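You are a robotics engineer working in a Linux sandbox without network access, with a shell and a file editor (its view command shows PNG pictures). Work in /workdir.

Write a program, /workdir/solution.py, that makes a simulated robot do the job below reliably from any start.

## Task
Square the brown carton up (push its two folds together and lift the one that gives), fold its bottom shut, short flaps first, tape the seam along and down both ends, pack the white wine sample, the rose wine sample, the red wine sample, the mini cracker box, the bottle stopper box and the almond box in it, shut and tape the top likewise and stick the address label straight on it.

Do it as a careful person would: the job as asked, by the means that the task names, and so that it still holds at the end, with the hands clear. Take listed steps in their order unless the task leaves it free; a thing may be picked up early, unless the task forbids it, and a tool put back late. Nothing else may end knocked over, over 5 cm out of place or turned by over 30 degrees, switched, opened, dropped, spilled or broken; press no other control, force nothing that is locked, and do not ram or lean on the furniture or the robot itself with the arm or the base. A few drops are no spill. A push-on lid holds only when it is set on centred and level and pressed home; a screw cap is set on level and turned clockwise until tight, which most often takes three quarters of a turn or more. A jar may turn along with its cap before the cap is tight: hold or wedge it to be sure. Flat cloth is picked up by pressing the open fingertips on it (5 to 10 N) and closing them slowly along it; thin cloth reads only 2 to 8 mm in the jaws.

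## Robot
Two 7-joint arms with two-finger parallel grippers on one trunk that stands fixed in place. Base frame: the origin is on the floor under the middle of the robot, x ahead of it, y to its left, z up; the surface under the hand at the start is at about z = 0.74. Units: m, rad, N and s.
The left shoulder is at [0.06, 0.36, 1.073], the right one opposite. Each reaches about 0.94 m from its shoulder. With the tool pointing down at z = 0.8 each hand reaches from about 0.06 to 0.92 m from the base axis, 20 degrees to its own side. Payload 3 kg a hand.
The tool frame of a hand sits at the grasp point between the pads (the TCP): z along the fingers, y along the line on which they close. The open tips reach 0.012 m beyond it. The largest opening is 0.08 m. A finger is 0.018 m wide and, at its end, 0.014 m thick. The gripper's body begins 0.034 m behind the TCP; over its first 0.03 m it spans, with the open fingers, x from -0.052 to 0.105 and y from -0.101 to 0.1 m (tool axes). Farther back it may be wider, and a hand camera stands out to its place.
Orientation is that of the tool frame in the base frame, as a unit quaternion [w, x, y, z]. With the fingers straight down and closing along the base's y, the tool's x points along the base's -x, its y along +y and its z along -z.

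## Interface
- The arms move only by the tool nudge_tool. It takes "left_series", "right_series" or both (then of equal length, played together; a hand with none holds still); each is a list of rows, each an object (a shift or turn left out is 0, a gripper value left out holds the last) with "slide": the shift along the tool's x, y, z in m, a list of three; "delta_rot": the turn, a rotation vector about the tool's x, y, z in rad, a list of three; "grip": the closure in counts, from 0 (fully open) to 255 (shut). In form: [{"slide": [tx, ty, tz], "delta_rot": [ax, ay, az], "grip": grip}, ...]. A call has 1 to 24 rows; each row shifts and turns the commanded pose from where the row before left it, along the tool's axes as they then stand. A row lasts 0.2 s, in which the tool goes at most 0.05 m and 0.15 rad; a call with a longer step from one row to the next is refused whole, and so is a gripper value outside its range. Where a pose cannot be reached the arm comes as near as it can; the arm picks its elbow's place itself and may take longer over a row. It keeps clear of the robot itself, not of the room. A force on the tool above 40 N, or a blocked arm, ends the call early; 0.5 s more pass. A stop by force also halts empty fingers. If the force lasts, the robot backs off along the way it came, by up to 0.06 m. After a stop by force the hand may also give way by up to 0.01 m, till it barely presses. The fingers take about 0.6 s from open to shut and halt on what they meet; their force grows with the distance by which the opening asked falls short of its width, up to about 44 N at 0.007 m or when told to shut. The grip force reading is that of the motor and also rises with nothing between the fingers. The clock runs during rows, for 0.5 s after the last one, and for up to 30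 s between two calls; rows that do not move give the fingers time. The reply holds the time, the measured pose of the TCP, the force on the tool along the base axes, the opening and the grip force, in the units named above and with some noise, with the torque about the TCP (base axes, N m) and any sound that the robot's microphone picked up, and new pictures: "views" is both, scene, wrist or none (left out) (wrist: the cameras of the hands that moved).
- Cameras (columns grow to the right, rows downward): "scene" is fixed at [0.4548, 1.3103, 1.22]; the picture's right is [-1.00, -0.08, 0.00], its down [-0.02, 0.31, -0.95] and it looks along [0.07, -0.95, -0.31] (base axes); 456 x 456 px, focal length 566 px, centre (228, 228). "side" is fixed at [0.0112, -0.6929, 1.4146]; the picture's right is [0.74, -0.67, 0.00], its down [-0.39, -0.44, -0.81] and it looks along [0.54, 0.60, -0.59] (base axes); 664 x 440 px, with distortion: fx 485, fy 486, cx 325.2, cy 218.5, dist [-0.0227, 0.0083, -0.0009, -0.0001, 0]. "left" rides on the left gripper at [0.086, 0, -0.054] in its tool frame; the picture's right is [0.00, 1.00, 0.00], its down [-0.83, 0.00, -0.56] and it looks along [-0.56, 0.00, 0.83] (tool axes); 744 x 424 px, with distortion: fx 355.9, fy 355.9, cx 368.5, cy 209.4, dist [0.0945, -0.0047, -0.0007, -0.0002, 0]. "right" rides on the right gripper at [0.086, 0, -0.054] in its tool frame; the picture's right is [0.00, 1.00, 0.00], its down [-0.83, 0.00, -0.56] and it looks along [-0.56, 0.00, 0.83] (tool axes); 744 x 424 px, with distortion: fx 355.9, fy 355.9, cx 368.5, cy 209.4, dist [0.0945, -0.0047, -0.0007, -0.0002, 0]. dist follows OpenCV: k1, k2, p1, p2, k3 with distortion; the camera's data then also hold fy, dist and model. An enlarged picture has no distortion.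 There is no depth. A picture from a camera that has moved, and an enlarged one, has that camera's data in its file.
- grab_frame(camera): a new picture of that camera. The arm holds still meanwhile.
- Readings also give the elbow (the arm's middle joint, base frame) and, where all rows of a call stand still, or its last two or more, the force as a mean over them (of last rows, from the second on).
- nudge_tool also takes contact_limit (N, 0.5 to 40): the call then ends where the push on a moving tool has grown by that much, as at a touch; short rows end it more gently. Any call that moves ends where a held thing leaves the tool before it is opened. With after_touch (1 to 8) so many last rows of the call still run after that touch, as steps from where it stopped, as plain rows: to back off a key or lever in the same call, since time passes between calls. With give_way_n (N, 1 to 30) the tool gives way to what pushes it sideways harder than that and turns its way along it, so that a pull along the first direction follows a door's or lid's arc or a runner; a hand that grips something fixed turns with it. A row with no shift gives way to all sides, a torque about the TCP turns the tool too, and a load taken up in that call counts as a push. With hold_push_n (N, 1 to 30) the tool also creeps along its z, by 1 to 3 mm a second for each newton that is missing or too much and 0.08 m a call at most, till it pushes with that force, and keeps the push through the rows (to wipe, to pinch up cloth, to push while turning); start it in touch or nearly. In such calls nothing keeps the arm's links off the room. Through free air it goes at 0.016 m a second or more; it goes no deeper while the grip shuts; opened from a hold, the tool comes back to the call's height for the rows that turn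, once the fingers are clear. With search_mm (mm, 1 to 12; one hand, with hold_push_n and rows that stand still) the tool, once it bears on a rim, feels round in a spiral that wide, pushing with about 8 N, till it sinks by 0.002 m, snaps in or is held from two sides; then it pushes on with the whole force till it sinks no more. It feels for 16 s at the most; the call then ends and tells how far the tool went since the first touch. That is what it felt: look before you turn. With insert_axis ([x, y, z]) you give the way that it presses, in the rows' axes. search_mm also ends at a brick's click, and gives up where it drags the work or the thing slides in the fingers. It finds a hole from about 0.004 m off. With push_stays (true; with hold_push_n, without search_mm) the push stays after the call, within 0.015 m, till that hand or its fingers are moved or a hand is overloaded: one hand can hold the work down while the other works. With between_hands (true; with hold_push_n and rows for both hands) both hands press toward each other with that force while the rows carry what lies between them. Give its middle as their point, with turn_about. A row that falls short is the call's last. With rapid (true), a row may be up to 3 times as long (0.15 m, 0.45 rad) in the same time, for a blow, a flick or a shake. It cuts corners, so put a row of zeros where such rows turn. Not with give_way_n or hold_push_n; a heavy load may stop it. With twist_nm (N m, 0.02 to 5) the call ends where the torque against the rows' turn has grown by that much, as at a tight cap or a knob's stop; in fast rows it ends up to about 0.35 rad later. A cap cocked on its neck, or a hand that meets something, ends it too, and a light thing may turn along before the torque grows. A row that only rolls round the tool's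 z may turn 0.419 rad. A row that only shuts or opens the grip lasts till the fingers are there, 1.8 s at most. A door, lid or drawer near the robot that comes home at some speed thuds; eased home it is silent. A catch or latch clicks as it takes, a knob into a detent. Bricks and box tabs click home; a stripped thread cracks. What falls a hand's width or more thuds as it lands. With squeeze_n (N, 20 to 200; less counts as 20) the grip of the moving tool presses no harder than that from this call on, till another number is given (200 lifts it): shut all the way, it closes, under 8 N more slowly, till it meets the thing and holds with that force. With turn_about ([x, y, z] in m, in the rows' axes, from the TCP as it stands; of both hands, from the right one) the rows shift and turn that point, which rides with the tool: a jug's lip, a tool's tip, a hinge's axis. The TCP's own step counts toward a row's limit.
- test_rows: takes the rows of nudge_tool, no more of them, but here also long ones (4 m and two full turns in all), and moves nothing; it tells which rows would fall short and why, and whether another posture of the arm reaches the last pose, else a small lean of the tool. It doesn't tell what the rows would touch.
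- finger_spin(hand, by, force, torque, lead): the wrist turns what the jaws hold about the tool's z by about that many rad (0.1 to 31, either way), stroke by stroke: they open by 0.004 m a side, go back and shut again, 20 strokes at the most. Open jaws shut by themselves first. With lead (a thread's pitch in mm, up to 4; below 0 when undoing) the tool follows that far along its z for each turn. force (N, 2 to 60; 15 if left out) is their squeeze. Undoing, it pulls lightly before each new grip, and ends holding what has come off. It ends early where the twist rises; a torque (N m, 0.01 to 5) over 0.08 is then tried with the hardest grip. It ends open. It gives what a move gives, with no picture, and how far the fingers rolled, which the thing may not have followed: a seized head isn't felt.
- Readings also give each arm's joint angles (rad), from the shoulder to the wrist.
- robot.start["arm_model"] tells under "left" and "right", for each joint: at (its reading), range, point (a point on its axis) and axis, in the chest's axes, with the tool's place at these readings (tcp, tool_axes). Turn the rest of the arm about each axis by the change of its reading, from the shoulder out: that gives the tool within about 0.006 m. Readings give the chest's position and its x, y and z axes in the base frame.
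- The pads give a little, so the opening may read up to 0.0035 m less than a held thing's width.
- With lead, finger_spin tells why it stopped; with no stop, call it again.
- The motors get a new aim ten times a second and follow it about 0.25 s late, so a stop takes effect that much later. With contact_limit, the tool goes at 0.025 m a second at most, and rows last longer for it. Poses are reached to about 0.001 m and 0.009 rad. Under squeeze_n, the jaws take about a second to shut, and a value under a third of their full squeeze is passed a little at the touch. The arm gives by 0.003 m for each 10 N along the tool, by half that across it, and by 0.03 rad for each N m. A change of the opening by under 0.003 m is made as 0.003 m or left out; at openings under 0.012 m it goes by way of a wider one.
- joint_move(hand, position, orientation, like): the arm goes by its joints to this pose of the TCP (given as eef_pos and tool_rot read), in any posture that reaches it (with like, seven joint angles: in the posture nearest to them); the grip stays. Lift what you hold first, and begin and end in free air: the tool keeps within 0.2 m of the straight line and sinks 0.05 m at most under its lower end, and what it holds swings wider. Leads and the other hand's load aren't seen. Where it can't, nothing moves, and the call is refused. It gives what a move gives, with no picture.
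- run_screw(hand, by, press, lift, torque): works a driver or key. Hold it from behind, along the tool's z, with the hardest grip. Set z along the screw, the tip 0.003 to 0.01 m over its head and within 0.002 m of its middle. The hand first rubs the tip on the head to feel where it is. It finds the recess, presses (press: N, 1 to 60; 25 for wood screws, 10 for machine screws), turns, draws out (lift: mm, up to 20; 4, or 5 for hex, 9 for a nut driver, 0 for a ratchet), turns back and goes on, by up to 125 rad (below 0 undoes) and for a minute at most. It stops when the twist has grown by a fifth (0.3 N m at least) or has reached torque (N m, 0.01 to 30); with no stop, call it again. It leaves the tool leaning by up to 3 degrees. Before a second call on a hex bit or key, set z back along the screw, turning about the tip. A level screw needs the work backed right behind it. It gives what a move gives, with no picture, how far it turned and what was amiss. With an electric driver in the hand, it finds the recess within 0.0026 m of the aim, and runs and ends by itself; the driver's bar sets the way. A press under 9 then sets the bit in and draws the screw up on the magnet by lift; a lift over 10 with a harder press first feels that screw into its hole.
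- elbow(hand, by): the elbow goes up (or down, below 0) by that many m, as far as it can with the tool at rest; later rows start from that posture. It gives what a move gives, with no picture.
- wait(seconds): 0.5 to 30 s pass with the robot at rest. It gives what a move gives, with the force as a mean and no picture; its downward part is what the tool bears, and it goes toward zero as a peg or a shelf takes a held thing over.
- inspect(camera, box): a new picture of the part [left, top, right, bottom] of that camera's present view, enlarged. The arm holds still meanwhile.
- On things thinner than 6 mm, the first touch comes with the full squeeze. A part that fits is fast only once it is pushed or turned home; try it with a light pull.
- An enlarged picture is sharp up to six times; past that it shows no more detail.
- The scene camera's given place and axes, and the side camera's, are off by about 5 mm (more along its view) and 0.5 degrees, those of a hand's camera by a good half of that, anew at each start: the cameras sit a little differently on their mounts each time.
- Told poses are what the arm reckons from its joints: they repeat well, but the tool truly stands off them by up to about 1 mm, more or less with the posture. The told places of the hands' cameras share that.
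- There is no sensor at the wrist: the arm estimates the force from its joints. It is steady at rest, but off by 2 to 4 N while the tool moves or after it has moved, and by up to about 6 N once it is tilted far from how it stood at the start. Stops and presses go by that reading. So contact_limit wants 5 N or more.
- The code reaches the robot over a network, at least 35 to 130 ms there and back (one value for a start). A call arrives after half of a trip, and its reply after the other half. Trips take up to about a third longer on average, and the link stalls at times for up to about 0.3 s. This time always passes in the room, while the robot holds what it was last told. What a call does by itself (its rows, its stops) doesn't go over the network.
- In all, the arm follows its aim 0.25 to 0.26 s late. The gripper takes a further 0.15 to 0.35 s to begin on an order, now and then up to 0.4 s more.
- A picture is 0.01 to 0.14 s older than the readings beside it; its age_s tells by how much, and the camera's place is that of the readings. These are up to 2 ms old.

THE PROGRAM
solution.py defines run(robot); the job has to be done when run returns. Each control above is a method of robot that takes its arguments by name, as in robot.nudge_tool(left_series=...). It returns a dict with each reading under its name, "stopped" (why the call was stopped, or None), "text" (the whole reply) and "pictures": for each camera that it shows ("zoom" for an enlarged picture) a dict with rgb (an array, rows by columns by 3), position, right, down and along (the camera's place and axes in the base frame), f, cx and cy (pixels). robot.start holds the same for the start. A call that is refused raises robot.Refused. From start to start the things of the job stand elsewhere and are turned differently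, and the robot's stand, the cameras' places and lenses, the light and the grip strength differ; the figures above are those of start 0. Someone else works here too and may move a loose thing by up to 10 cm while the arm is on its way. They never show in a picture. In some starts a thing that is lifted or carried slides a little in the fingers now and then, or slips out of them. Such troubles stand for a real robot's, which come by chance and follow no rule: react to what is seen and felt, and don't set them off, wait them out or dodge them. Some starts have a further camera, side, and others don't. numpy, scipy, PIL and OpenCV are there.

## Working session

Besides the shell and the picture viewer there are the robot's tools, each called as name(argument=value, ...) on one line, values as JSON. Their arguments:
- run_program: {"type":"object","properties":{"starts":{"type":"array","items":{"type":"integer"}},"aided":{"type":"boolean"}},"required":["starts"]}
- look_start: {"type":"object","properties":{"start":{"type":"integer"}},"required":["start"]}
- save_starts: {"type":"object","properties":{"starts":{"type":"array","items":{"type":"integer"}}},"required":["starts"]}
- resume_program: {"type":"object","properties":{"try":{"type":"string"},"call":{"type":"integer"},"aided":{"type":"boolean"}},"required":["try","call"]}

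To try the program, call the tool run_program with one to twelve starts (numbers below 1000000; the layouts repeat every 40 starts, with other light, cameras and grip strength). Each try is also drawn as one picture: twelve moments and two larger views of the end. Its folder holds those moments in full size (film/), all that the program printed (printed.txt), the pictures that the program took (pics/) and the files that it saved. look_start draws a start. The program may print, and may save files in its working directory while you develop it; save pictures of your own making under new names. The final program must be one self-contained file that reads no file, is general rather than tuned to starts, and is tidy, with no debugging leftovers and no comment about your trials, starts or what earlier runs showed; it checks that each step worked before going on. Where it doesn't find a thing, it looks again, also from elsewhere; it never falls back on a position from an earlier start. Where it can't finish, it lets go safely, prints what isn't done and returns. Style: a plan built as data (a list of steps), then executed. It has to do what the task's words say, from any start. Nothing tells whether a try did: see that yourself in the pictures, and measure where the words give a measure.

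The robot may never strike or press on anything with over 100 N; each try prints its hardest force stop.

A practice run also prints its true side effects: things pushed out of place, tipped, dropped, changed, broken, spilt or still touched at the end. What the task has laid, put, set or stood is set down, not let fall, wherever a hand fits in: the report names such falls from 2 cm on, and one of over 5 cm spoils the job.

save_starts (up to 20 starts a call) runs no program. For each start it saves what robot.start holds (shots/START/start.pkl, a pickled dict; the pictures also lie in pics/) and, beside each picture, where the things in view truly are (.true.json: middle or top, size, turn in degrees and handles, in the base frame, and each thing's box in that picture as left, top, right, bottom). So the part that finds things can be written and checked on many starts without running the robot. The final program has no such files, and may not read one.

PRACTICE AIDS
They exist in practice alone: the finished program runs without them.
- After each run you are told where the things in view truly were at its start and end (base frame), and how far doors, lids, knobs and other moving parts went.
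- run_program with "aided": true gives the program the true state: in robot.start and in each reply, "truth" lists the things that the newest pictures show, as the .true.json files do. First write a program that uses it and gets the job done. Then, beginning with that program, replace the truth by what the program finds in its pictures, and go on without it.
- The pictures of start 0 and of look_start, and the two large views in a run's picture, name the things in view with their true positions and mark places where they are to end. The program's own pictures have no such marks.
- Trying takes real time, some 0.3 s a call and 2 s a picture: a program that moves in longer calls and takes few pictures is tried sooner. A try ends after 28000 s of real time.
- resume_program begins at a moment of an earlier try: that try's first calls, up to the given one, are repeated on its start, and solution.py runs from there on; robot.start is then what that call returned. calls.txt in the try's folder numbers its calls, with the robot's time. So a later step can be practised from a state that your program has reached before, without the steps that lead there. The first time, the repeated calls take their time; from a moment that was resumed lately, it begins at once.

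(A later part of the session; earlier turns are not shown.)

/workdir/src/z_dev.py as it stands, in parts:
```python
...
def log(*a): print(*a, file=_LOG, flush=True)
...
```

run_program(starts=[47,68,14,26,3,15], aided=true)

```text
start 47: the program ran to its end; ended at 1003 s after 504 calls; force stops 0; side effects: none; picture: runs/069_start47/film.png
truly, at the start (base frame, m): brown carton middle [0.593, 0.025, 0.742], turned -100.0 degrees; white wine sample middle [0.623, 0.329, 0.758], turned -35.0 degrees; brown carton inside top [0.549, 0.032, 0.828], turned -100.0 degrees; rose wine sample middle [0.821, -0.024, 0.758], turned 86.0 degrees; red wine sample middle [0.719, 0.226, 0.758], turned 1.0 degrees; mini cracker box middle [0.539, 0.413, 0.757], turned 88.0 degrees; bottle stopper box middle [0.423, 0.128, 0.756], turned 70.0 degrees; almond box middle [0.734, 0.352, 0.755], turned 167.0 degrees; address label middle [0.539, -0.576, 0.815], turned -90.0 degrees; brown carton back top flap middle [0.655, -0.159, 0.752], turned to 0.0 degrees (shut 90.0, open 0.0); brown carton right top flap middle [0.645, -0.193, 0.745], turned to -0.0 degrees (shut 90.0, open 0.0); brown carton back wall middle [0.563, -0.143, 0.752], turned to 178.0 degrees (shut 90.0, open 0.0); brown carton right wall middle [0.557, -0.177, 0.745], turned to 2.0 degrees (shut 90.0, open 0.0); brown carton back bottom flap middle [0.471, -0.126, 0.752], turned to 0.0 degrees (shut 90.0, open 0.0); brown carton right bottom flap middle [0.468, -0.161, 0.745], turned to -0.0 degrees (shut 90.0, open 0.0); brown carton front top flap middle [0.686, 0.008, 0.742], turned to 0.0 degrees (shut 90.0, open 0.0)
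truly, at the end (base frame, m): brown carton middle [0.53, 0.195, 0.796], turned 0.0 degrees; white wine sample middle [0.624, 0.092, 0.767], turned 90.0 degrees; brown carton inside top [0.53, 0.11, 0.75], turned 0.0 degrees; rose wine sample middle [0.434, 0.086, 0.767], turned -90.0 degrees; red wine sample middle [0.588, 0.089, 0.767], turned 90.0 degrees; mini cracker box middle [0.473, 0.088, 0.766], turned -90.0 degrees; bottle stopper box middle [0.534, 0.091, 0.76], turned 89.0 degrees; address label middle [0.538, 0.064, 0.846], turned -89.0 degrees; label feeder middle [0.565, -0.576, 0.777], turned -90.0 degrees; red tape gun middle [0.566, -0.406, 0.769], turned -3.0 degrees; brown carton front top flap middle [0.53, 0.151, 0.846], turned to 90.1 degrees (shut 90.0, open 0.0)
truly, parts that move: brown carton back top flap turns from 90 (shut) to 0 (open) degrees: 0 at the start, 0 to 90.3 on the way, 90.1 at the end; brown carton right top flap turns from 90 (shut) to 0 (open) degrees: -0 at the start, -0 to 122.9 on the way, 89.8 at the end; brown carton back wall turns from 90 (shut) to 0 (open) degrees: 178 at the start, 45.4 to 178 on the way, 90.3 at the end; brown carton right wall turns from 90 (shut) to 0 (open) degrees: 2 at the start, 2 to 134.6 on the way, 89.7 at the end; brown carton back bottom flap turns from 90 (shut) to 0 (open) degrees: 0 at the start, -2.7 to 90.3 on the way, 88.6 at the end; brown carton right bottom flap turns from 90 (shut) to 0 (open) degrees: -0 at the start, -0 to 119 on the way, 89.6 at the end; brown carton front top flap turns from 90 (shut) to 0 (open) degrees: 0 at the start, -1.7 to 90.3 on the way, 90.1 at the end; brown carton left top flap turns from 90 (shut) to 0 (open) degrees: 0 at the start, -1.5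 to 121.2 on the way, 89.8 at the end

start 68: the program ran to its end; ended at 691 s after 384 calls; force stops 0; side effects: none; picture: runs/069_start68/film.png
truly, at the start (base frame, m): brown carton middle [0.573, -0.004, 0.742], turned -21.0 degrees; white wine sample middle [0.663, 0.487, 0.758], turned -134.0 degrees; brown carton inside top [0.557, -0.046, 0.828], turned -21.0 degrees; rose wine sample middle [0.696, 0.252, 0.758], turned 155.0 degrees; red wine sample middle [0.757, 0.353, 0.758], turned 122.0 degrees; mini cracker box middle [0.556, 0.279, 0.757], turned 60.0 degrees; bottle stopper box middle [0.44, 0.164, 0.756], turned -57.0 degrees; almond box middle [0.48, 0.442, 0.755], turned -49.0 degrees; address label middle [0.649, -0.495, 0.815], turned -88.0 degrees; brown carton back bottom flap middle [0.697, -0.154, 0.752], turned to 0.0 degrees (shut 90.0, open 0.0); brown carton front bottom flap middle [0.539, -0.092, 0.742], turned to 0.0 degrees (shut 90.0, open 0.0); brown carton left bottom flap middle [0.508, -0.075, 0.749], turned to 0.0 degrees (shut 90.0, open 0.0); brown carton back wall middle [0.732, -0.066, 0.752], turned to 178.0 degrees (shut 90.0, open 0.0); brown carton left wall middle [0.541, 0.008, 0.749], turned to 2.0 degrees (shut 90.0, open 0.0); brown carton right bottom flap middle [0.732, -0.163, 0.745], turned to -0.0 degrees (shut 90.0, open 0.0); brown carton back top flap middle [0.766, 0.021, 0.752], turned to 0.0 degrees (shut 90.0, open 0.0)
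truly, at the end (base frame, m): brown carton middle [0.537, 0.215, 0.876], turned 179.0 degrees; white wine sample middle [0.663, 0.487, 0.758], turned -134.0 degrees; brown carton inside top [0.535, 0.128, 0.921], turned 179.0 degrees; rose wine sample middle [0.791, 0.198, 0.758], turned 90.0 degrees; red wine sample middle [0.757, 0.353, 0.758], turned 122.0 degrees; mini cracker box middle [0.54, 0.3, 0.757], turned 90.0 degrees; bottle stopper box middle [0.44, 0.3, 0.756], turned -45.0 degrees; almond box middle [0.48, 0.442, 0.755], turned -49.0 degrees; address label middle [0.649, -0.495, 0.815], turned -88.0 degrees; brown carton front bottom flap middle [0.536, 0.172, 0.93], turned to 86.7 degrees (shut 90.0, open 0.0); brown carton right bottom flap middle [0.457, 0.13, 0.924], turned to 89.5 degrees (shut 90.0, open 0.0); brown carton right wall middle [0.413, 0.131, 0.876], turned to 89.9 degrees (shut 90.0, open 0.0); brown carton left bottom flap middle [0.614, 0.126, 0.924], turned to 89.5 degrees (shut 90.0, open 0.0); brown carton back bottom flap middle [0.534, 0.084, 0.93], turned to 86.4 degrees (shut 90.0, open 0.0); label feeder middle [0.675, -0.494, 0.777], turned -88.0 degrees; brown carton front top flap middle [0.537, 0.213, 0.783], turned to 2.1 degrees (shut 90.0, open 0.0)
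truly, parts that move: brown carton back bottom flap turns from 90 (shut) to 0 (open) degrees: 0 at the start, -2.8 to 90.3 on the way, 86.4 at the end; brown carton front bottom flap turns from 90 (shut) to 0 (open) degrees: 0 at the start, -1.5 to 90.3 on the way, 86.7 at the end; brown carton left bottom flap turns from 90 (shut) to 0 (open) degrees: 0 at the start, 0 to 120.6 on the way, 89.5 at the end; brown carton back wall turns from 90 (shut) to 0 (open) degrees: 178 at the start, 46.1 to 178 on the way, 90.1 at the end; brown carton left wall turns from 90 (shut) to 0 (open) degrees: 2 at the start, 2 to 112.1 on the way, 89.9 at the end; brown carton right bottom flap turns from 90 (shut) to 0 (open) degrees: -0 at the start, -0.1 to 118.5 on the way, 89.5 at the end; brown carton back top flap turns from 90 (shut) to 0 (open) degrees: 0 at the start, -0.1 to 0.9 on the way, 0.7 at the end; brown carton left top flap turns from 90 (shut) to 0 (open) degrees: 0 at the start, 0 to 0.4 on the way, 0.2 at the end
make room: stopped (left hand): the held thing left the tool; the commanded pose is now the measured one
tape the bottom: stopped in row 16 (right hand): the held thing left the tool; the commanded pose is now the measured one
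tape the bottom: the tape gun is not to be seen
tape the bottom: the tape gun is not to be seen
tape the bottom: the tape gun is not to be seen

start 14: the program ran to its end; ended at 155 s after 83 calls; force stops 0; side effects: none; picture: runs/069_start14/film.png
truly, at the start (base frame, m): brown carton middle [0.612, 0.277, 0.742], turned 4.0 degrees; white wine sample middle [0.696, 0.67, 0.758], turned -122.0 degrees; brown carton inside top [0.615, 0.233, 0.828], turned 4.0 degrees; rose wine sample middle [0.512, 0.684, 0.758], turned 1.0 degrees; red wine sample middle [0.778, 0.524, 0.758], turned 143.0 degrees; mini cracker box middle [0.621, 0.503, 0.757], turned -152.0 degrees; bottle stopper box middle [0.572, 0.609, 0.756], turned 177.0 degrees; almond box middle [0.472, 0.48, 0.755], turned -46.0 degrees; address label middle [0.723, -0.249, 0.815], turned -77.0 degrees; brown carton left bottom flap middle [0.583, 0.185, 0.749], turned to 0.0 degrees (shut 90.0, open 0.0); red tape gun middle [0.719, -0.028, 0.769], turned -7.0 degrees; brown carton front bottom flap middle [0.618, 0.183, 0.742], turned to 0.0 degrees (shut 90.0, open 0.0); brown carton left wall middle [0.577, 0.275, 0.749], turned to 2.0 degrees (shut 90.0, open 0.0); brown carton back bottom flap middle [0.788, 0.196, 0.752], turned to 0.0 degrees (shut 90.0, open 0.0); label feeder middle [0.748, -0.243, 0.777], turned -77.0 degrees; brown carton left top flap middle [0.57, 0.364, 0.749], turned to 0.0 degrees (shut 90.0, open 0.0)
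truly, at the end (base frame, m): brown carton middle [0.612, 0.277, 0.742], turned 4.0 degrees; white wine sample middle [0.696, 0.67, 0.758], turned -122.0 degrees; brown carton inside top [0.615, 0.233, 0.828], turned 4.0 degrees; rose wine sample middle [0.512, 0.684, 0.758], turned 1.0 degrees; red wine sample middle [0.778, 0.524, 0.758], turned 143.0 degrees; mini cracker box middle [0.621, 0.503, 0.757], turned -152.0 degrees; bottle stopper box middle [0.572, 0.609, 0.756], turned 177.0 degrees; almond box middle [0.472, 0.48, 0.755], turned -46.0 degrees; address label middle [0.723, -0.249, 0.815], turned -77.0 degrees; red tape gun middle [0.575, -0.362, 0.769], turned 0.0 degrees; brown carton left top flap middle [0.57, 0.364, 0.749], turned to 0.0 degrees (shut 90.0, open 0.0); brown carton front top flap middle [0.605, 0.371, 0.742], turned to 0.0 degrees (shut 90.0, open 0.0)
truly, parts that move: brown carton left bottom flap turns from 90 (shut) to 0 (open) degrees: 0 at the start, 0 to 0 on the way, 0 at the end; brown carton front bottom flap turns from 90 (shut) to 0 (open) degrees: 0 at the start, 0 to 0 on the way, 0 at the end; brown carton left wall turns from 90 (shut) to 0 (open) degrees: 2 at the start, 2 to 2 on the way, 2 at the end; brown carton back bottom flap turns from 90 (shut) to 0 (open) degrees: 0 at the start, 0 to 0 on the way, 0 at the end; brown carton left top flap turns from 90 (shut) to 0 (open) degrees: 0 at the start, 0 to 0 on the way, 0 at the end; brown carton front top flap turns from 90 (shut) to 0 (open) degrees: 0 at the start, 0 to 0 on the way, 0 at the end; brown carton back top flap turns from 90 (shut) to 0 (open) degrees: 0 at the start, 0 to 0 on the way, 0 at the end; brown carton right top flap turns from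 90 (shut) to 0 (open) degrees: -0 at the start, -0 to -0 on the way, -0 at the end
square the carton up: the left hand fell short by 0.083 m and 0.05 rad
square the carton up: the left hand fell short by 0.083 m and 0.06 rad
square the carton up: the left hand fell short by 0.084 m and 0.06 rad
square the carton up: the left hand fell short by 0.084 m and 0.06 rad

start 26: the program ran to its end; ended at 560 s after 287 calls; force stops 0; side effects: none; picture: runs/069_start26/film.png
truly, at the start (base frame, m): brown carton middle [0.562, 0.106, 0.742], turned -83.0 degrees; white wine sample middle [0.537, 0.508, 0.758], turned -75.0 degrees; brown carton inside top [0.518, 0.101, 0.828], turned -83.0 degrees; rose wine sample middle [0.773, 0.347, 0.758], turned -88.0 degrees; red wine sample middle [0.821, 0.036, 0.758], turned -115.0 degrees; mini cracker box middle [0.483, 0.377, 0.757], turned -174.0 degrees; bottle stopper box middle [0.599, 0.316, 0.756], turned -96.0 degrees; almond box middle [0.674, 0.493, 0.755], turned -118.0 degrees; address label middle [0.732, -0.449, 0.815], turned -63.0 degrees; brown carton back wall middle [0.583, -0.063, 0.752], turned to 178.0 degrees (shut 90.0, open 0.0); brown carton right wall middle [0.587, -0.098, 0.745], turned to 2.0 degrees (shut 90.0, open 0.0); brown carton back bottom flap middle [0.49, -0.074, 0.752], turned to 0.0 degrees (shut 90.0, open 0.0); brown carton right bottom flap middle [0.498, -0.108, 0.745], turned to -0.0 degrees (shut 90.0, open 0.0); brown carton back top flap middle [0.676, -0.051, 0.752], turned to 0.0 degrees (shut 90.0, open 0.0); red tape gun middle [0.722, -0.266, 0.769], turned 14.0 degrees; brown carton front bottom flap middle [0.469, 0.095, 0.742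], turned to 0.0 degrees (shut 90.0, open 0.0)
truly, at the end (base frame, m): brown carton middle [0.575, 0.249, 0.876], turned 178.0 degrees; white wine sample middle [0.537, 0.508, 0.758], turned -75.0 degrees; brown carton inside top [0.571, 0.162, 0.921], turned 178.0 degrees; rose wine sample middle [0.773, 0.347, 0.758], turned -88.0 degrees; red wine sample middle [0.686, 0.348, 0.758], turned -90.0 degrees; mini cracker box middle [0.483, 0.377, 0.757], turned -174.0 degrees; bottle stopper box middle [0.59, 0.348, 0.756], turned -90.0 degrees; almond box middle [0.674, 0.493, 0.755], turned -118.0 degrees; address label middle [0.732, -0.449, 0.815], turned -63.0 degrees; brown carton front bottom flap middle [0.573, 0.215, 0.953], turned to 52.5 degrees (shut 90.0, open 0.0); brown carton right bottom flap middle [0.492, 0.165, 0.925], turned to 87.5 degrees (shut 90.0, open 0.0); brown carton right wall middle [0.449, 0.167, 0.876], turned to 89.9 degrees (shut 90.0, open 0.0); brown carton back bottom flap middle [0.569, 0.11, 0.953], turned to 52.4 degrees (shut 90.0, open 0.0); brown carton left bottom flap middle [0.65, 0.159, 0.925], turned to 87.5 degrees (shut 90.0, open 0.0); brown carton front top flap middle [0.575, 0.248, 0.783], turned to 1.3 degrees (shut 90.0, open 0.0)
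truly, parts that move: brown carton back wall turns from 90 (shut) to 0 (open) degrees: 178 at the start, 45 to 178 on the way, 90.1 at the end; brown carton right wall turns from 90 (shut) to 0 (open) degrees: 2 at the start, 2 to 135 on the way, 89.9 at the end; brown carton back bottom flap turns from 90 (shut) to 0 (open) degrees: 0 at the start, -2.8 to 90.3 on the way, 52.4 at the end; brown carton right bottom flap turns from 90 (shut) to 0 (open) degrees: -0 at the start, -0 to 119.2 on the way, 87.5 at the end; brown carton back top flap turns from 90 (shut) to 0 (open) degrees: 0 at the start, 0 to 1.3 on the way, 1.3 at the end; brown carton front bottom flap turns from 90 (shut) to 0 (open) degrees: 0 at the start, -1.4 to 90.3 on the way, 52.5 at the end; brown carton left wall turns from 90 (shut) to 0 (open) degrees: 2 at the start, 2 to 113.4 on the way, 89.9 at the end; brown carton left top flap turns from 90 (shut) to 0 (open) degrees: 0 at the start, 0 to 0 on the way, 0 at the end
tape the bottom: the tape gun has slid in the hand
tape the bottom: the tape gun has slid in the hand
tape the bottom: the tape gun has slid in the hand
tape the bottom: the tape gun has slid in the hand

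start 3: the program ran to its end; ended at 272 s after 175 calls; force stops 1, the hardest at 40 N; side effects: none; picture: runs/069_start3/film.png
truly, at the start (base frame, m): brown carton middle [0.574, 0.198, 0.742], turned -85.0 degrees; white wine sample middle [0.407, 0.44, 0.758], turned -103.0 degrees; brown carton inside top [0.529, 0.195, 0.828], turned -85.0 degrees; rose wine sample middle [0.773, 0.521, 0.758], turned 79.0 degrees; red wine sample middle [0.584, 0.409, 0.758], turned 122.0 degrees; mini cracker box middle [0.739, 0.39, 0.757], turned 109.0 degrees; bottle stopper box middle [0.624, 0.545, 0.756], turned -175.0 degrees; almond box middle [0.81, 0.28, 0.755], turned -96.0 degrees; address label middle [0.654, -0.342, 0.815], turned -85.0 degrees; brown carton back bottom flap middle [0.494, 0.021, 0.752], turned to 0.0 degrees (shut 90.0, open 0.0); brown carton right bottom flap middle [0.501, -0.013, 0.745], turned to -0.0 degrees (shut 90.0, open 0.0); brown carton back wall middle [0.588, 0.029, 0.752], turned to 178.0 degrees (shut 90.0, open 0.0); brown carton front bottom flap middle [0.48, 0.191, 0.742], turned to 0.0 degrees (shut 90.0, open 0.0); brown carton back top flap middle [0.681, 0.037, 0.752], turned to 0.0 degrees (shut 90.0, open 0.0); brown carton left bottom flap middle [0.481, 0.226, 0.749], turned to 0.0 degrees (shut 90.0, open 0.0); brown carton left wall middle [0.571, 0.233, 0.749], turned to 2.0 degrees (shut 90.0, open 0.0)
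truly, at the end (base frame, m): brown carton middle [0.559, 0.154, 0.742], turned -90.0 degrees; white wine sample middle [0.407, 0.44, 0.758], turned -103.0 degrees; rose wine sample middle [0.773, 0.521, 0.758], turned 79.0 degrees; red wine sample middle [0.616, 0.425, 0.758], turned 90.0 degrees; mini cracker box middle [0.739, 0.39, 0.757], turned 109.0 degrees; bottle stopper box middle [0.624, 0.545, 0.756], turned -175.0 degrees; almond box middle [0.81, 0.28, 0.755], turned -96.0 degrees; address label middle [0.654, -0.342, 0.815], turned -85.0 degrees; brown carton left bottom flap middle [0.469, 0.237, 0.82], turned to 0.0 degrees (shut 90.0, open 0.0); brown carton left wall middle [0.559, 0.237, 0.82], turned to 63.2 degrees (shut 90.0, open 0.0)
truly, parts that move: brown carton back bottom flap turns from 90 (shut) to 0 (open) degrees: 0 at the start, 0 to 0 on the way, 0 at the end; brown carton right bottom flap turns from 90 (shut) to 0 (open) degrees: -0 at the start, -0 to -0 on the way, -0 at the end; brown carton back wall turns from 90 (shut) to 0 (open) degrees: 178 at the start, 54.4 to 178 on the way, 116.8 at the end; brown carton front bottom flap turns from 90 (shut) to 0 (open) degrees: 0 at the start, 0 to 0 on the way, 0 at the end; brown carton back top flap turns from 90 (shut) to 0 (open) degrees: 0 at the start, 0 to 0 on the way, 0 at the end; brown carton left bottom flap turns from 90 (shut) to 0 (open) degrees: 0 at the start, 0 to 0 on the way, 0 at the end; brown carton left wall turns from 90 (shut) to 0 (open) degrees: 2 at the start, 2 to 114.8 on the way, 63.2 at the end; brown carton left top flap turns from 90 (shut) to 0 (open) degrees: 0 at the start, 0 to 0 on the way, 0 at the end
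square the carton up: the right hand fell short by 0.021 m and 0.00 rad
square the carton up: stopped in row 2 (right hand): the force on the tool passed its limit at 40 N (the readings are from after the stop); the commanded pose is now the measured one
square the carton up: the carton is not to be seen
square the carton up: the carton is not to be seen

start 15: the program ran to its end; ended at 420 s after 287 calls; force stops 0; side effects: parcel crackers broken; picture: runs/069_start15/film.png
truly, at the start (base frame, m): brown carton middle [0.613, 0.117, 0.742], turned -82.0 degrees; white wine sample middle [0.49, 0.296, 0.758], turned 11.0 degrees; brown carton inside top [0.569, 0.111, 0.828], turned -82.0 degrees; rose wine sample middle [0.807, 0.249, 0.758], turned 35.0 degrees; red wine sample middle [0.683, 0.446, 0.758], turned -13.0 degrees; mini cracker box middle [0.595, 0.316, 0.757], turned -96.0 degrees; bottle stopper box middle [0.794, 0.415, 0.756], turned -1.0 degrees; almond box middle [0.461, 0.364, 0.755], turned -24.0 degrees; address label middle [0.727, -0.417, 0.815], turned -82.0 degrees; brown carton back bottom flap middle [0.545, -0.065, 0.752], turned to 0.0 degrees (shut 90.0, open 0.0); brown carton right bottom flap middle [0.554, -0.099, 0.745], turned to -0.0 degrees (shut 90.0, open 0.0); brown carton back wall middle [0.638, -0.051, 0.752], turned to 178.0 degrees (shut 90.0, open 0.0); brown carton front bottom flap middle [0.52, 0.103, 0.742], turned to 0.0 degrees (shut 90.0, open 0.0); brown carton right wall middle [0.643, -0.086, 0.745], turned to 2.0 degrees (shut 90.0, open 0.0); brown carton left bottom flap middle [0.519, 0.139, 0.749], turned to 0.0 degrees (shut 90.0, open 0.0); brown carton left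 wall middle [0.608, 0.152, 0.749], turned to 2.0 degrees (shut 90.0, open 0.0)
truly, at the end (base frame, m): brown carton middle [0.613, 0.117, 0.742], turned -82.0 degrees; white wine sample middle [0.515, 0.451, 0.758], turned 0.0 degrees; brown carton inside top [0.569, 0.111, 0.828], turned -82.0 degrees; rose wine sample middle [0.815, 0.251, 0.758], turned 90.0 degrees; red wine sample middle [0.683, 0.446, 0.758], turned -13.0 degrees; mini cracker box middle [0.596, 0.316, 0.757], turned -95.0 degrees; bottle stopper box middle [0.794, 0.415, 0.756], turned -1.0 degrees; almond box middle [0.461, 0.364, 0.755], turned -24.0 degrees; address label middle [0.727, -0.417, 0.815], turned -82.0 degrees
truly, parts that move: brown carton back bottom flap turns from 90 (shut) to 0 (open) degrees: 0 at the start, 0 to 0 on the way, 0 at the end; brown carton right bottom flap turns from 90 (shut) to 0 (open) degrees: -0 at the start, -0 to -0 on the way, -0 at the end; brown carton back wall turns from 90 (shut) to 0 (open) degrees: 178 at the start, 178 to 178 on the way, 178 at the end; brown carton front bottom flap turns from 90 (shut) to 0 (open) degrees: 0 at the start, 0 to 0 on the way, 0 at the end; brown carton right wall turns from 90 (shut) to 0 (open) degrees: 2 at the start, 2 to 2 on the way, 2 at the end; brown carton left bottom flap turns from 90 (shut) to 0 (open) degrees: 0 at the start, 0 to 0 on the way, 0 at the end; brown carton left wall turns from 90 (shut) to 0 (open) degrees: 2 at the start, 2 to 2 on the way, 2 at the end; brown carton left top flap turns from 90 (shut) to 0 (open) degrees: 0 at the start, 0 to 0 on the way, 0 at the end
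make room: the mini cracker box was not caught
make room: the mini cracker box was not caught
make room: the mini cracker box was not caught
make room: the mini cracker box was not caught
```

```bash
cd /workdir; cat > tools/lg.sh <<'E'
#!/bin/sh
# lg.sh RUN_START [from-regex] [n]
d=$(ls -d /workdir/runs/$(printf %03d ${1%_*})_start${1#*_}); grep -v '^\.' $d/log.txt | grep -v ' jm ' | sed -n "/${2:-.}/,\$p" | head -${3:-400} | cut -c1-${W:-170}
E
chmod +x tools/lg.sh; for s in 47 68 14 26 3 15; do echo $s $(grep '^==' runs/069_start$s/log.txt | awk '{printf "%s %s %s; ", $2,$3,$4}'); done; tools/lg.sh 69_47 | grep -v '^ [0-9]'
```

```text
47 look 0 23:01; room 19 23:02; square 97 23:04; stand 166 23:06; fold 196 23:07; tape 284 23:09; flip 383 23:13; pack0 437 23:14; pack1 485 23:15; pack2 533 23:17; pack3 608 23:19; pack4 656 23:20; pack5 690 23:20; fold2 726 23:21; tape2 808 23:23; peel 910 23:26; lay 932 23:27; press 960 23:28; clear 994 23:29;
68 look 0 23:01; room 23 23:02; square 232 23:07; stand 320 23:10; fold 349 23:11; tape 439 23:13;
14 look 0 23:01; room 20 23:02; square 72 23:03;
26 look 0 23:01; room 20 23:02; square 88 23:04; stand 158 23:06; fold 190 23:07; tape 276 23:09;
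3 look 0 23:01; room 21 23:02; square 65 23:03;
15 look 0 23:01; room 21 23:02;
== look 0 23:01
    CMP bottle stopper box [0.426 0.126] 77 err [ 3 -2] 6.7 
== room 19 23:02
    best (array([0.53, 0.1 ]), np.float64(0.0)) 0.02
    best (array([ 0.58, -0.04]), np.float64(-100.0)) 0.03
    awkward ['rose wine sample', 'bottle stopper box']
    rose wine sample left -1 0 15 -15 0.011
    CMP rose wine sample [ 0.821 -0.025] 86 err [ 0 -1] -0.1 
  REFUSED left [0.7681 0.1865 1.06  ] it found no way there; nothing moved
    awkward ['bottle stopper box']
    bottle stopper box left -1 0 0 0 0.011
    CMP bottle stopper box [0.423 0.126] 71 err [ 0 -2] 0.9 
    awkward []
== square 97 23:04
    CMP carton [ 0.578 -0.061] -100 err [-1 -2] -0.1 
    CMP carton [ 0.581 -0.042] -100 err [-1 -2] 0.4 
    carton [   0.5792   -0.0499 -100.4609   84.8726] 306 0.89 [0. 0.]
    CMP tube [ 0.579 -0.05 ] -100 err [-1 -2] -1.5 angle 85
== stand 166 23:06
== fold 196 23:07
    carton [ 0.531   0.0992 -0.8087 -6.4852 -0.4839  2.0299  0.8485  1.1443] 400 0.95 [0. 0.]
    CMP box [0.531 0.099] -1 err [-1  0] -0.8 l0 r0 f0 b0 w83 z0.927
    carton [ 0.5341  0.1009 -0.7911 -3.633  72.     -0.345  72.      9.4865] 192 0.91 [0. 0.]
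    CMP box [0.534 0.101] -1 err [2 1] -0.2 l72 r70 f-2 b-2 w83 z0.927
    carton [ 0.5311  0.1003 -0.9889 -2.1404 75.      0.9355 75.     50.0023] 394 0.76 [0. 0.]
    CMP box [0.531 0.1  ] -1 err [ 0 -1] -0.4 l86 r89 f-2 b51 w83 z0.927
    carton [ 0.5331  0.1023 -1.1297 -0.2006 83.262  61.4346 83.1151 61.8571] 386 0.83 [0. 0.]
    CMP box [0.533 0.102] -1 err [ 0 -1] 0.0 l88 r88 f51 b49 w90 z0.927
== tape 284 23:09
    tape gun right -1 0 0 0 0.014
    CMP tape gun [ 0.571 -0.406] -3 err [1 0] 0.1 
    handle [-0.3 -0.1 -0.9 -1.1 -0.1] 50 0.94 [ 1. -0. -0.]
    handle [-5.  -0.2  0.8  0.3 -0.1] 56 1.00 [-0. -1. -0.]
    handle [-5.8 -0.1  1.3  0.4 -0.3] 52 1.00 [-0. -0. -0.]
    handle [-7.2  0.4  0.3 -0.6 -0.2] 36 1.00 [-2. -0. -1.]
    handle [-7.   0.2 -0.8 -1.   0. ] 54 1.00 [-3. -1. -2.]
    carton [ 0.5331  0.1034  0.4109 -0.6623 90.     89.9776 90.     91.5753] 380 0.89 [0. 0.]
    CMP box [0.533 0.103] 0 err [ 0 -1] 1.6 l90 r90 f88 b88 w90 z0.927
== flip 383 23:13
    carton [ 0.5301  0.0984  0.419   0.0155 -1.5608 -4.2601 -0.6724 -4.393 ] 428 0.81 [0. 0.]
    CMP box [0.53  0.098] 0 err [-1 -5] 0.4 l0 r0 f1 b1 w90 z0.846
== pack0 437 23:14
    white wine sample left -1 0.005 0 0 0.011
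    CMP white wine sample [0.623 0.33 ] 145 err [0 1] -0.1 
    carton [ 0.532   0.1052  0.1046 -0.0486 -0.0285 -1.2813 -0.8415  3.4269] 191 0.94 [0. 0.]
    CMP box [0.532 0.105] 0 err [1 2] 0.1 l0 r0 f1 b1 w90 z0.846
    inbox white wine sample 0.95
    IN whi 81,-17,27 y-1 t2
== pack1 485 23:15
    rose wine sample left -1 0.005 0 0 0.011
    CMP rose wine sample [0.815 0.176] 45 err [-1  0] 0.4 
    carton [ 0.5542  0.1076  0.4809 -0.0542 -0.9572 -5.2887 -2.4075  0.3097] 209 0.97 [0. 0.]
    CMP box [0.554 0.108] 0 err [1 6] 0.5 l-2 r0 f-0 b1 w90 z0.846
    inbox rose wine sample 0.63
    IN whi 79,-15,28 y0 t2 | ros -78,-16,27 y0 t2
== pack2 533 23:17
    carton [ 0.5476  0.1118 -0.4216  0.0472 -0.5543 -7.1767 -2.5402 -4.4242] 424 0.78 [0. 0.]
    CMP box [0.548 0.112] -0 err [1 4] 0.2 l-1 r0 f-1 b1 w90 z0.846
    carton [ 0.5301  0.1035  0.128   0.1861 -0.6612 -6.444  -2.7678 -4.9913] 432 0.81 [0. 0.]
    CMP box [0.53  0.103] 0 err [1 3] 0.1 l-1 r0 f-1 b1 w90 z0.846
    red wine sample left -1 0.005 0 0 0.011
    CMP red wine sample [0.718 0.227] 2 err [-1  1] 0.6 
    carton [ 0.5304  0.1048  0.2075  0.0805 -0.9081 -4.0685 -2.5237  0.7605] 208 0.98 [0. 0.]
    CMP box [0.53  0.105] 0 err [1 5] 0.2 l-1 r0 f1 b1 w90 z0.846
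    inbox red wine sample 0.89
    IN whi 97,-15,27 y0 t2 | ros -66,-19,27 y0 t2 | red 61,-18,27 y0 t2
== pack3 608 23:19
    mini cracker box left -1 0.005 0 0 0.011
    CMP mini cracker box [0.539 0.412] 88 err [ 0 -1] -0.1 
    carton [ 0.5352  0.1092  0.5592  0.047  -0.7375 -6.7304 -2.3212  0.6356] 208 0.98 [0. 0.]
    CMP box [0.535 0.109] 1 err [1 5] -0.0 l-1 r0 f-1 b1 w90 z0.846
    inbox mini cracker box 0.55
    IN whi 91,-16,27 y0 t2 | ros -98,-21,27 y0 t2 | red 55,-19,27 y0 t2 | min -59,-18,26 y0 t2
== pack4 656 23:20
    bottle stopper box left 1 0.005 0 0 0.011
    CMP bottle stopper box [0.44  0.276] 92 err [0 0] 2.4 
    carton [ 0.5341  0.1133  0.3205  0.0833 -0.7241 -6.6187 -2.3941  0.4097] 209 0.97 [0. 0.]
    CMP box [0.534 0.113] 0 err [1 5] 0.3 l-1 r0 f-2 b1 w90 z0.845
    inbox bottle stopper box 3.27
    IN whi 92,-17,27 y0 t2 | ros -97,-23,27 y0 t2 | red 56,-21,27 y0 t2 | min -58,-21,26 y0 t2 | bot 1,-18,20 y-1 t1
== pack5 690 23:20
    almond box left -1 0.005 0 0 0.011
    CMP almond box [0.734 0.352] 167 err [0 0] -0.4 
    carton [ 0.5341  0.1151  0.4667  0.0377 -0.7053 -7.3241 -2.3234  1.0265] 208 0.96 [0. 0.]
    CMP box [0.534 0.115] 0 err [1 5] -0.1 l-1 r0 f-1 b1 w90 z0.845
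    inbox almond box 1.04
    IN whi 92,-19,27 y0 t2 | ros -97,-25,27 y0 t2 | red 56,-23,27 y0 t2 | min -58,-22,26 y0 t2 | bot 1,-20,20 y-1 t1 | alm 0,-22,51 y0 t1
== fold2 726 23:21
    carton [ 0.5339  0.1138  0.3161  0.2303 -0.4182 -6.0376 -2.206  -4.4392] 425 0.81 [0. 0.]
    CMP box [0.534 0.114] 0 err [1 3] -0.3 l-1 r0 f-1 b1 w90 z0.845
    carton [ 0.5339  0.1148  0.4138 -0.1436 72.     -4.6492 72.      6.5481] 172 0.92 [0. 0.]
    CMP box [0.534 0.115] 0 err [1 4] -0.2 l71 r72 f-1 b1 w90 z0.845
    carton [ 0.5325  0.112   0.8678  0.1837 74.108  -6.4652 74.8776 48.2281] 355 0.81 [0. 0.]
    CMP box [0.532 0.112] 1 err [-1  1] 0.3 l87 r88 f-1 b51 w90 z0.845
    carton [ 0.5331  0.1132  0.6497  0.2683 79.6673 51.5644 79.4317 47.5946] 331 0.80 [0.     0.0667]
    CMP box [0.533 0.113] 1 err [0 2] 0.1 l88 r88 f51 b50 w90 z0.845
== tape2 808 23:23
    tape gun right -1 0 0 0 0.014
    CMP tape gun [ 0.568 -0.405] -3 err [1 0] 0.2 
    handle [-0.5 -0.8 -0.3 -0.4 -0.3] 50 0.98 [ 2. -1.  0.]
    handle [-4.3 -0.3  1.4  0.5 -0. ] 54 1.00 [ 1. -1.  0.]
    handle [-5.3 -0.2  1.4  0.6 -0.1] 52 1.00 [ 1. -1.  0.]
    handle [-5.7  0.2  1.6  0.7 -0.2] 38 1.00 [ 1. -0.  0.]
    handle [-7.   0.   1.  -0.6  0.1] 52 1.00 [-3. -1. -0.]
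    carton [ 0.5345  0.1104  2.2378 -0.1074 90.     85.8636 90.     86.5319] 326 0.89 [0. 0.]
    CMP box [0.534 0.11 ] 2 err [0 1] 1.7 l90 r90 f90 b90 w90 z0.845
== peel 910 23:26
    CMP label [ 0.54  -0.577] 0 err [ 1 -1] 0.1 
== lay 932 23:27
    carton [ 0.5335  0.1066  0.7591  0.0354 90.     86.0715 90.     89.4088] 164 0.99 [0. 0.]
    CMP box [0.534 0.107] 1 err [-1 -2] 0.2 l90 r90 f90 b90 w90 z0.845
== press 960 23:28
    carton [ 0.5307  0.1106  0.369   0.2595 90.     86.4602 90.     86.8047] 326 0.79 [0. 0.]
    CMP box [0.531 0.111] 0 err [0 4] 0.4 l90 r90 f90 b90 w90 z0.845
    LABEL [  7. -47.   3.] yaw 0.6 tilt 1
== clear 994 23:29
DONE
```

View /workdir/runs/069_start47/film.png

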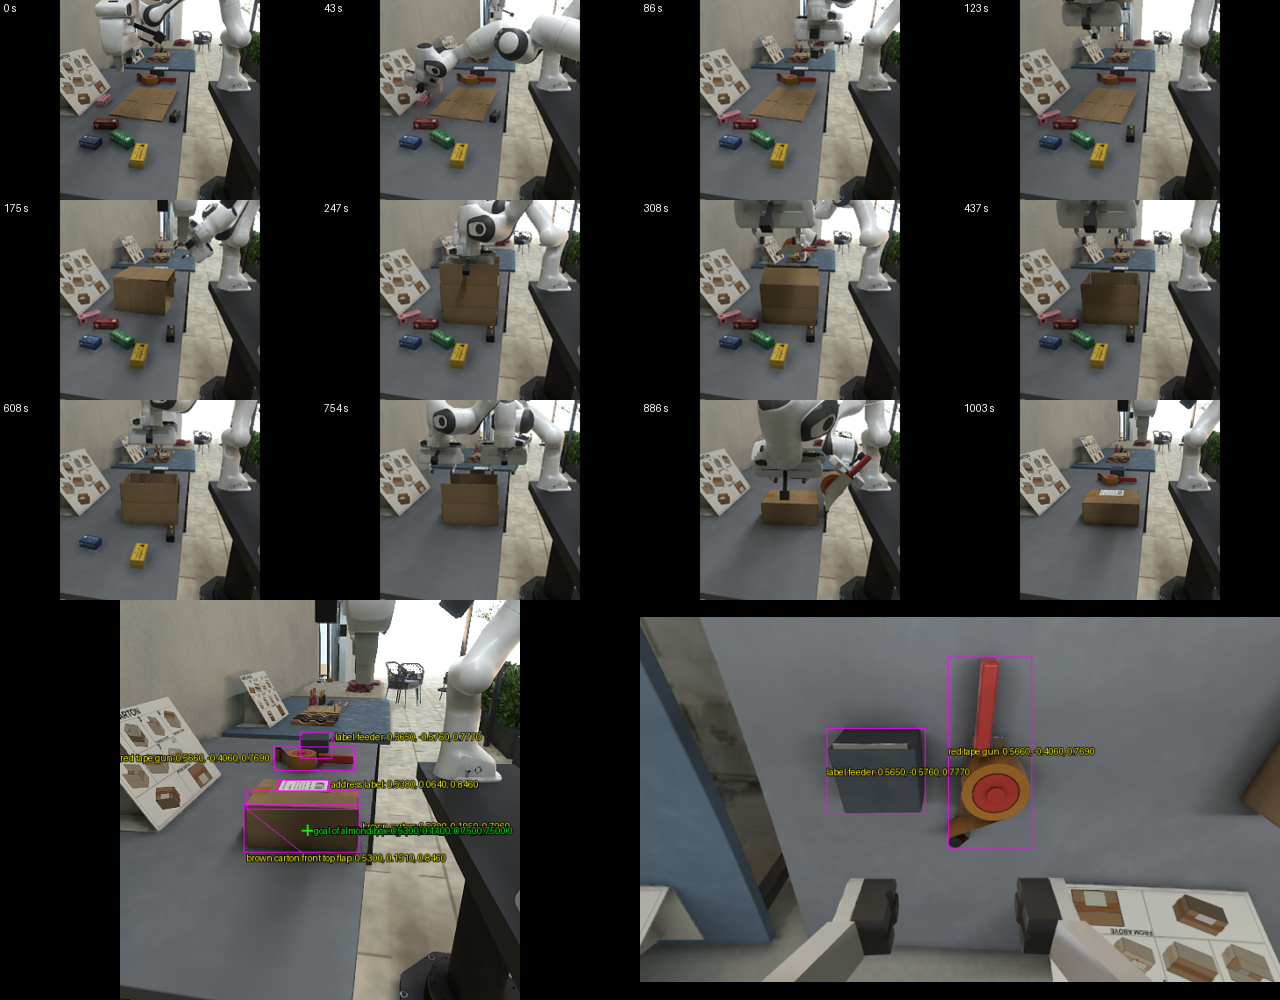

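```bash
cd /workdir; ls runs/069_start47/pics | grep -v json | grep -i zoom; ls runs/069_start47/*.pkl | tail -14; cat tools/sheet.py
```

```text
221_zoom.png
222_zoom.png
506_zoom.png
507_zoom.png
runs/069_start47/view075_tape2_r.pkl
runs/069_start47/view076_tape2_r.pkl
runs/069_start47/view077_tape2_r.pkl
runs/069_start47/view078_tape2_r.pkl
runs/069_start47/view079_tape2_l.pkl
runs/069_start47/view080_tape2_r.pkl
runs/069_start47/view081_peel_r.pkl
runs/069_start47/view082_lay_l.pkl
runs/069_start47/view083_lay_l.pkl
runs/069_start47/view084_lay_r.pkl
runs/069_start47/view085_lay_l.pkl
runs/069_start47/view086_press_l.pkl
runs/069_start47/view087_press_r.pkl
runs/069_start47/view088_press_r.pkl
import sys, cv2, numpy as np
def sheet(files, out, cols=3, w=600, labels=None):
    ims=[]
    for i,f in enumerate(files):
        im=cv2.imread(f) if isinstance(f,str) else f
        if im is None: im=np.zeros((100,160,3),np.uint8)
        s=w/im.shape[1]
        im=cv2.resize(im,None,fx=s,fy=s,interpolation=cv2.INTER_AREA if s<1 else cv2.INTER_CUBIC)
        lab=labels[i] if labels else (f[-28:] if isinstance(f,str) else str(i))
        cv2.putText(im,lab,(4,14),0,0.45,(0,255,255),1)
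        ims.append(im)
    rows=[]
    for r in range(0,len(ims),cols):
        row=ims[r:r+cols]; h=max(i.shape[0] for i in row)
        canvas=np.zeros((h,w*cols,3),np.uint8)
        for c,i in enumerate(row): canvas[:i.shape[0],c*w:c*w+i.shape[1]]=i[:,:w]
        rows.append(canvas)
    cv2.imwrite(out,np.vstack(rows))
if __name__=='__main__':
    sheet(sys.argv[4:],sys.argv[1],int(sys.argv[2]),int(sys.argv[3]))
```

```bash
cd /workdir && tools/lg.sh 69_68 | grep -v CMP | sed -n '1,200p' | grep -v '^ [0-9].*F \[.*[0-9] *$' | head -60; echo; tools/lg.sh 69_14 '== room' 30
```

```text
== look 0 23:01
== room 23 23:02
    best (array([0.53, 0.12]), np.float64(0.0)) 0.02
    best (array([0.62, 0.  ]), np.float64(-90.0)) 0.04
    awkward ['rose wine sample', 'mini cracker box', 'bottle stopper box']
    rose wine sample left -1 0 0 0 0.011
TROUBLE stopped (left hand): the held thing left the tool; the commanded pose is now the measured one @make_room:1831 clear_items:1821 <genexpr>:1821 move_thing:1806 carr
    best (array([0.53, 0.12]), np.float64(0.0)) 0.02
    best (array([0.62, 0.  ]), np.float64(-90.0)) 0.04
    awkward ['rose wine sample', 'mini cracker box', 'bottle stopper box']
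    rose wine sample left -1 0 0 0 0.011
    rose wine sample left -1 0 0 0 0.011
 136.3 l [0.791 0.2   0.774] e [1 0 4] 0.01 F [ 1 -1  2] w0.035  row 13 (left hand): the force on the tool changed by as muc
    awkward ['mini cracker box', 'bottle stopper box']
    mini cracker box left -1 0 0 0 0.011
    awkward ['bottle stopper box']
    bottle stopper box left -1 0 0 0 0.011
 228.7 l [0.441 0.3   0.769] e [1 0 3] 0.00 F [ 1 -1  1] w0.031  row 12 (left hand): the force on the tool changed by as muc
    awkward []
== square 232 23:07
 289.7 r [ 0.626 -0.209  0.754] e [  1 -29   0] 0.00 F [-2 -3 -1] w0.048  row 11 (right hand): the force on the tool changed by as mu
    carton [  0.6209  -0.012  -88.2439  84.13  ] 302 0.96 [0. 0.]
== stand 320 23:10
 346.8 r [0.52  0.035 0.991] e [0 1 7] 0.01 F [-2  2 -1] w0.003  row 13 (right hand): the force on the tool changed by as mu
== fold 349 23:11
    carton [ 0.5329  0.1213 -0.6558 -7.9033  0.3256  1.7228  0.9085  1.7311] 422 0.96 [0. 0.]
    carton [ 0.5342  0.1238 -1.3345 -3.2206 72.     -1.6732 72.      7.6844] 198 0.90 [0. 0.]
    carton [ 0.5336  0.1237 -2.1204 -2.3033 75.     -0.296  75.     50.1268] 392 0.77 [0. 0.]
    carton [ 0.5349  0.1264 -0.9617 -0.7858 75.     48.9588 75.     48.7371] 374 0.78 [0. 0.]
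== tape 439 23:13
    tape gun right -1 0 0 0 0.014
    handle [ 0.8  0.3 -1.9 -0.9  0.2] 46 1.00 [ 2. -1. -0.]
    handle [-5.7  0.1  0.7  0.8  0.4] 50 1.00 [ 2. -1.  0.]
 483.2 l [0.515 0.126 0.941] e [0 0 6] 0.01 F [-3  0 17] w0.078   heard: rip, rip
 483.2 r [0.73  0.106 1.107] e [ 0 -1  0] 0.01 F [-2 -1 -5] w0.022   heard: rip, rip
 489.1 l [0.514 0.127 0.975] e [-1  1  0] 0.01 F [0 0 0] w0.080   heard: rip
    handle [-4.2  0.4 -0.3  0.1 -0.1] 44 1.00 [ 1. -1.  0.]
 500.9 l [0.516 0.189 0.946] e [0 0 6] 0.01 F [-4  0 19] w0.080   heard: rip, rip, rip, rip
 500.9 r [0.298 0.115 1.087] e [ 0 -1  3] 0.01 F [-2 -1 -6] w0.022   heard: rip, rip, rip, rip
    handle [-4.   0.8 -0.4  0.2 -0.1] 32 1.00 [ 1. -1.  0.]
 510.3 l [0.516 0.189 0.946] e [1 0 6] 0.01 F [-6  1 20] w0.080   heard: snap
 510.3 r [0.319 0.114 1.038] e [ 0 -2  3] 0.01 F [-3  1 -7] w0.022   heard: snap
    handle [-5.   0.2  0.4  0.6  0.3] 50 1.00 [ 1. -1.  0.]
 521.7 r [ 0.602 -0.372  1.161] e [-10  11 190] 0.13 F [-2 -2 -3] w0.000 [-1.8   1.    1.69  2.26  0.76  0.86 -0.32] row 16 (right hand): the held thing left the tool; th
TROUBLE stopped in row 16 (right hand): the held thing left the tool; the commanded pose is now the measured one @tape_seam:1462 lay_gun:1415 move:307 follow:277
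    tape gun right -1 0 0 0 0.014
TROUBLE the tape gun is not to be seen @tape_seam:1422 take_gun:1400 take:1025 locate:882
    tape gun right -1 0 0 0 0.014
TROUBLE the tape gun is not to be seen @tape_seam:1422 take_gun:1400 take:1025 locate:882
    tape gun right -1 0 0 0 0.014
TROUBLE the tape gun is not to be seen @tape_seam:1422 take_gun:1400 take:1025 locate:882
GAVE UP

== room 20 23:02
    best (array([0.55, 0.22]), np.float64(0.0)) 0.05
    best (array([0.58, 0.04]), np.float64(-80.0)) 0.43
    awkward []
    tape gun right -1 0 0 0 0.014
    CMP tape gun [ 0.719 -0.026] 353 err [0 2] -0.1 
    handle [-0.6  0.8 -1.4 -0.9  0.4] 50 1.00 [-0. -1. -1.]
    handle [-5.9  1.5  0.1  0.4  0.1] 52 1.00 [ 0. -0. -0.]
 68.5 r [ 0.539 -0.379  0.782] e [ 1 -1  2] 0.00 F [ 0 -1 -3] w0.022  row 12 (right hand): the force on the tool changed by as mu
== square 72 23:03
    CMP carton [0.698 0.284] 4 err [1 1] 0.1 
 82.4 l [0.663 0.442 1.   ] e [17 56 60] 0.05 F [0 1 2] w0.000 [-0.15  0.26 -0.02  1.91  0.17  1.   -1.83] 
 82.4 r [0.725 0.104 1.022] e [-24 -76  82] 0.08 F [ 2 -2  0] w0.000 [ 0.46  1.11  0.39  0.5  -0.22  1.46 -0.93] 
TROUBLE the left hand fell short by 0.083 m and 0.05 rad @square_up:1148 drag_carton:1102 follow:284
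 87.1 r [0.701 0.014 1.127] e [-24 -85  75] 0.08 F [ 2 -1  1] w0.000 [ 0.18  0.6   0.45  1.16 -0.04  1.3  -1.02] 
    CMP carton [0.697 0.284] 4 err [1 1] 0.0 
 103.3 l [0.663 0.441 1.   ] e [17 55 60] 0.06 F [1 0 1] w0.000 [-0.16  0.26 -0.01  1.91  0.18  1.   -1.84] 
 103.3 r [0.725 0.106 1.02 ] e [-25 -75  80] 0.08 F [1 1 0] w0.000 [ 0.5   1.1   0.27  0.51 -0.1   1.45 -0.96] 
TROUBLE the left hand fell short by 0.083 m and 0.06 rad @square_up:1148 drag_carton:1102 follow:284
 107.7 r [0.699 0.017 1.124] e [-25 -83  74] 0.07 F [ 1 -2  0] w0.000 [ 0.25  0.59  0.34  1.17  0.03  1.29 -1.05] 
    CMP carton [0.698 0.284] 4 err [1 1] 0.0 
 123.6 l [0.662 0.442 1.   ] e [17 55 60] 0.06 F [1 2 3] w0.000 [-0.18  0.26  0.    1.91  0.18  1.   -1.84] 
 123.6 r [0.724 0.106 1.02 ] e [-25 -75  81] 0.08 F [-1  0  0] w0.000 [ 0.5   1.1   0.27  0.51 -0.1   1.45 -0.95] 
TROUBLE the left hand fell short by 0.084 m and 0.06 rad @square_up:1148 drag_carton:1102 follow:284
 128.0 r [0.699 0.016 1.123] e [-25 -84  73] 0.08 F [1 0 0] w0.000 [ 0.25  0.58  0.34  1.18  0.03  1.28 -1.05] 
    CMP carton [0.697 0.284] 4 err [1 1] 0.1 
 143.9 l [0.662 0.442 1.   ] e [17 56 60] 0.06 F [1 0 1] w0.000 [-0.17  0.26  0.    1.91  0.17  1.   -1.84] 
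 143.9 r [0.725 0.105 1.021] e [-24 -76  81] 0.08 F [ 2  1 -1] w0.000 [ 0.5   1.12  0.27  0.47 -0.11  1.47 -0.96] 
TROUBLE the left hand fell short by 0.084 m and 0.06 rad @square_up:1148 drag_carton:1102 follow:284
 148.3 r [0.702 0.014 1.126] e [-23 -85  75] 0.08 F [2 1 1] w0.000 [ 0.22  0.59  0.38  1.16  0.    1.29 -1.04] 
```

```bash
cd /workdir && P=runs/069_start47/pics; L=$(ls $P/*right.png | tail -1); python3 tools/sheet.py view/a.png 3 480 $P/221_zoom.png $P/222_zoom.png $L $P/506_zoom.png $P/507_zoom.png $(ls $P/*left.png | tail -2 | head -1)
```

```text
(no output)
```

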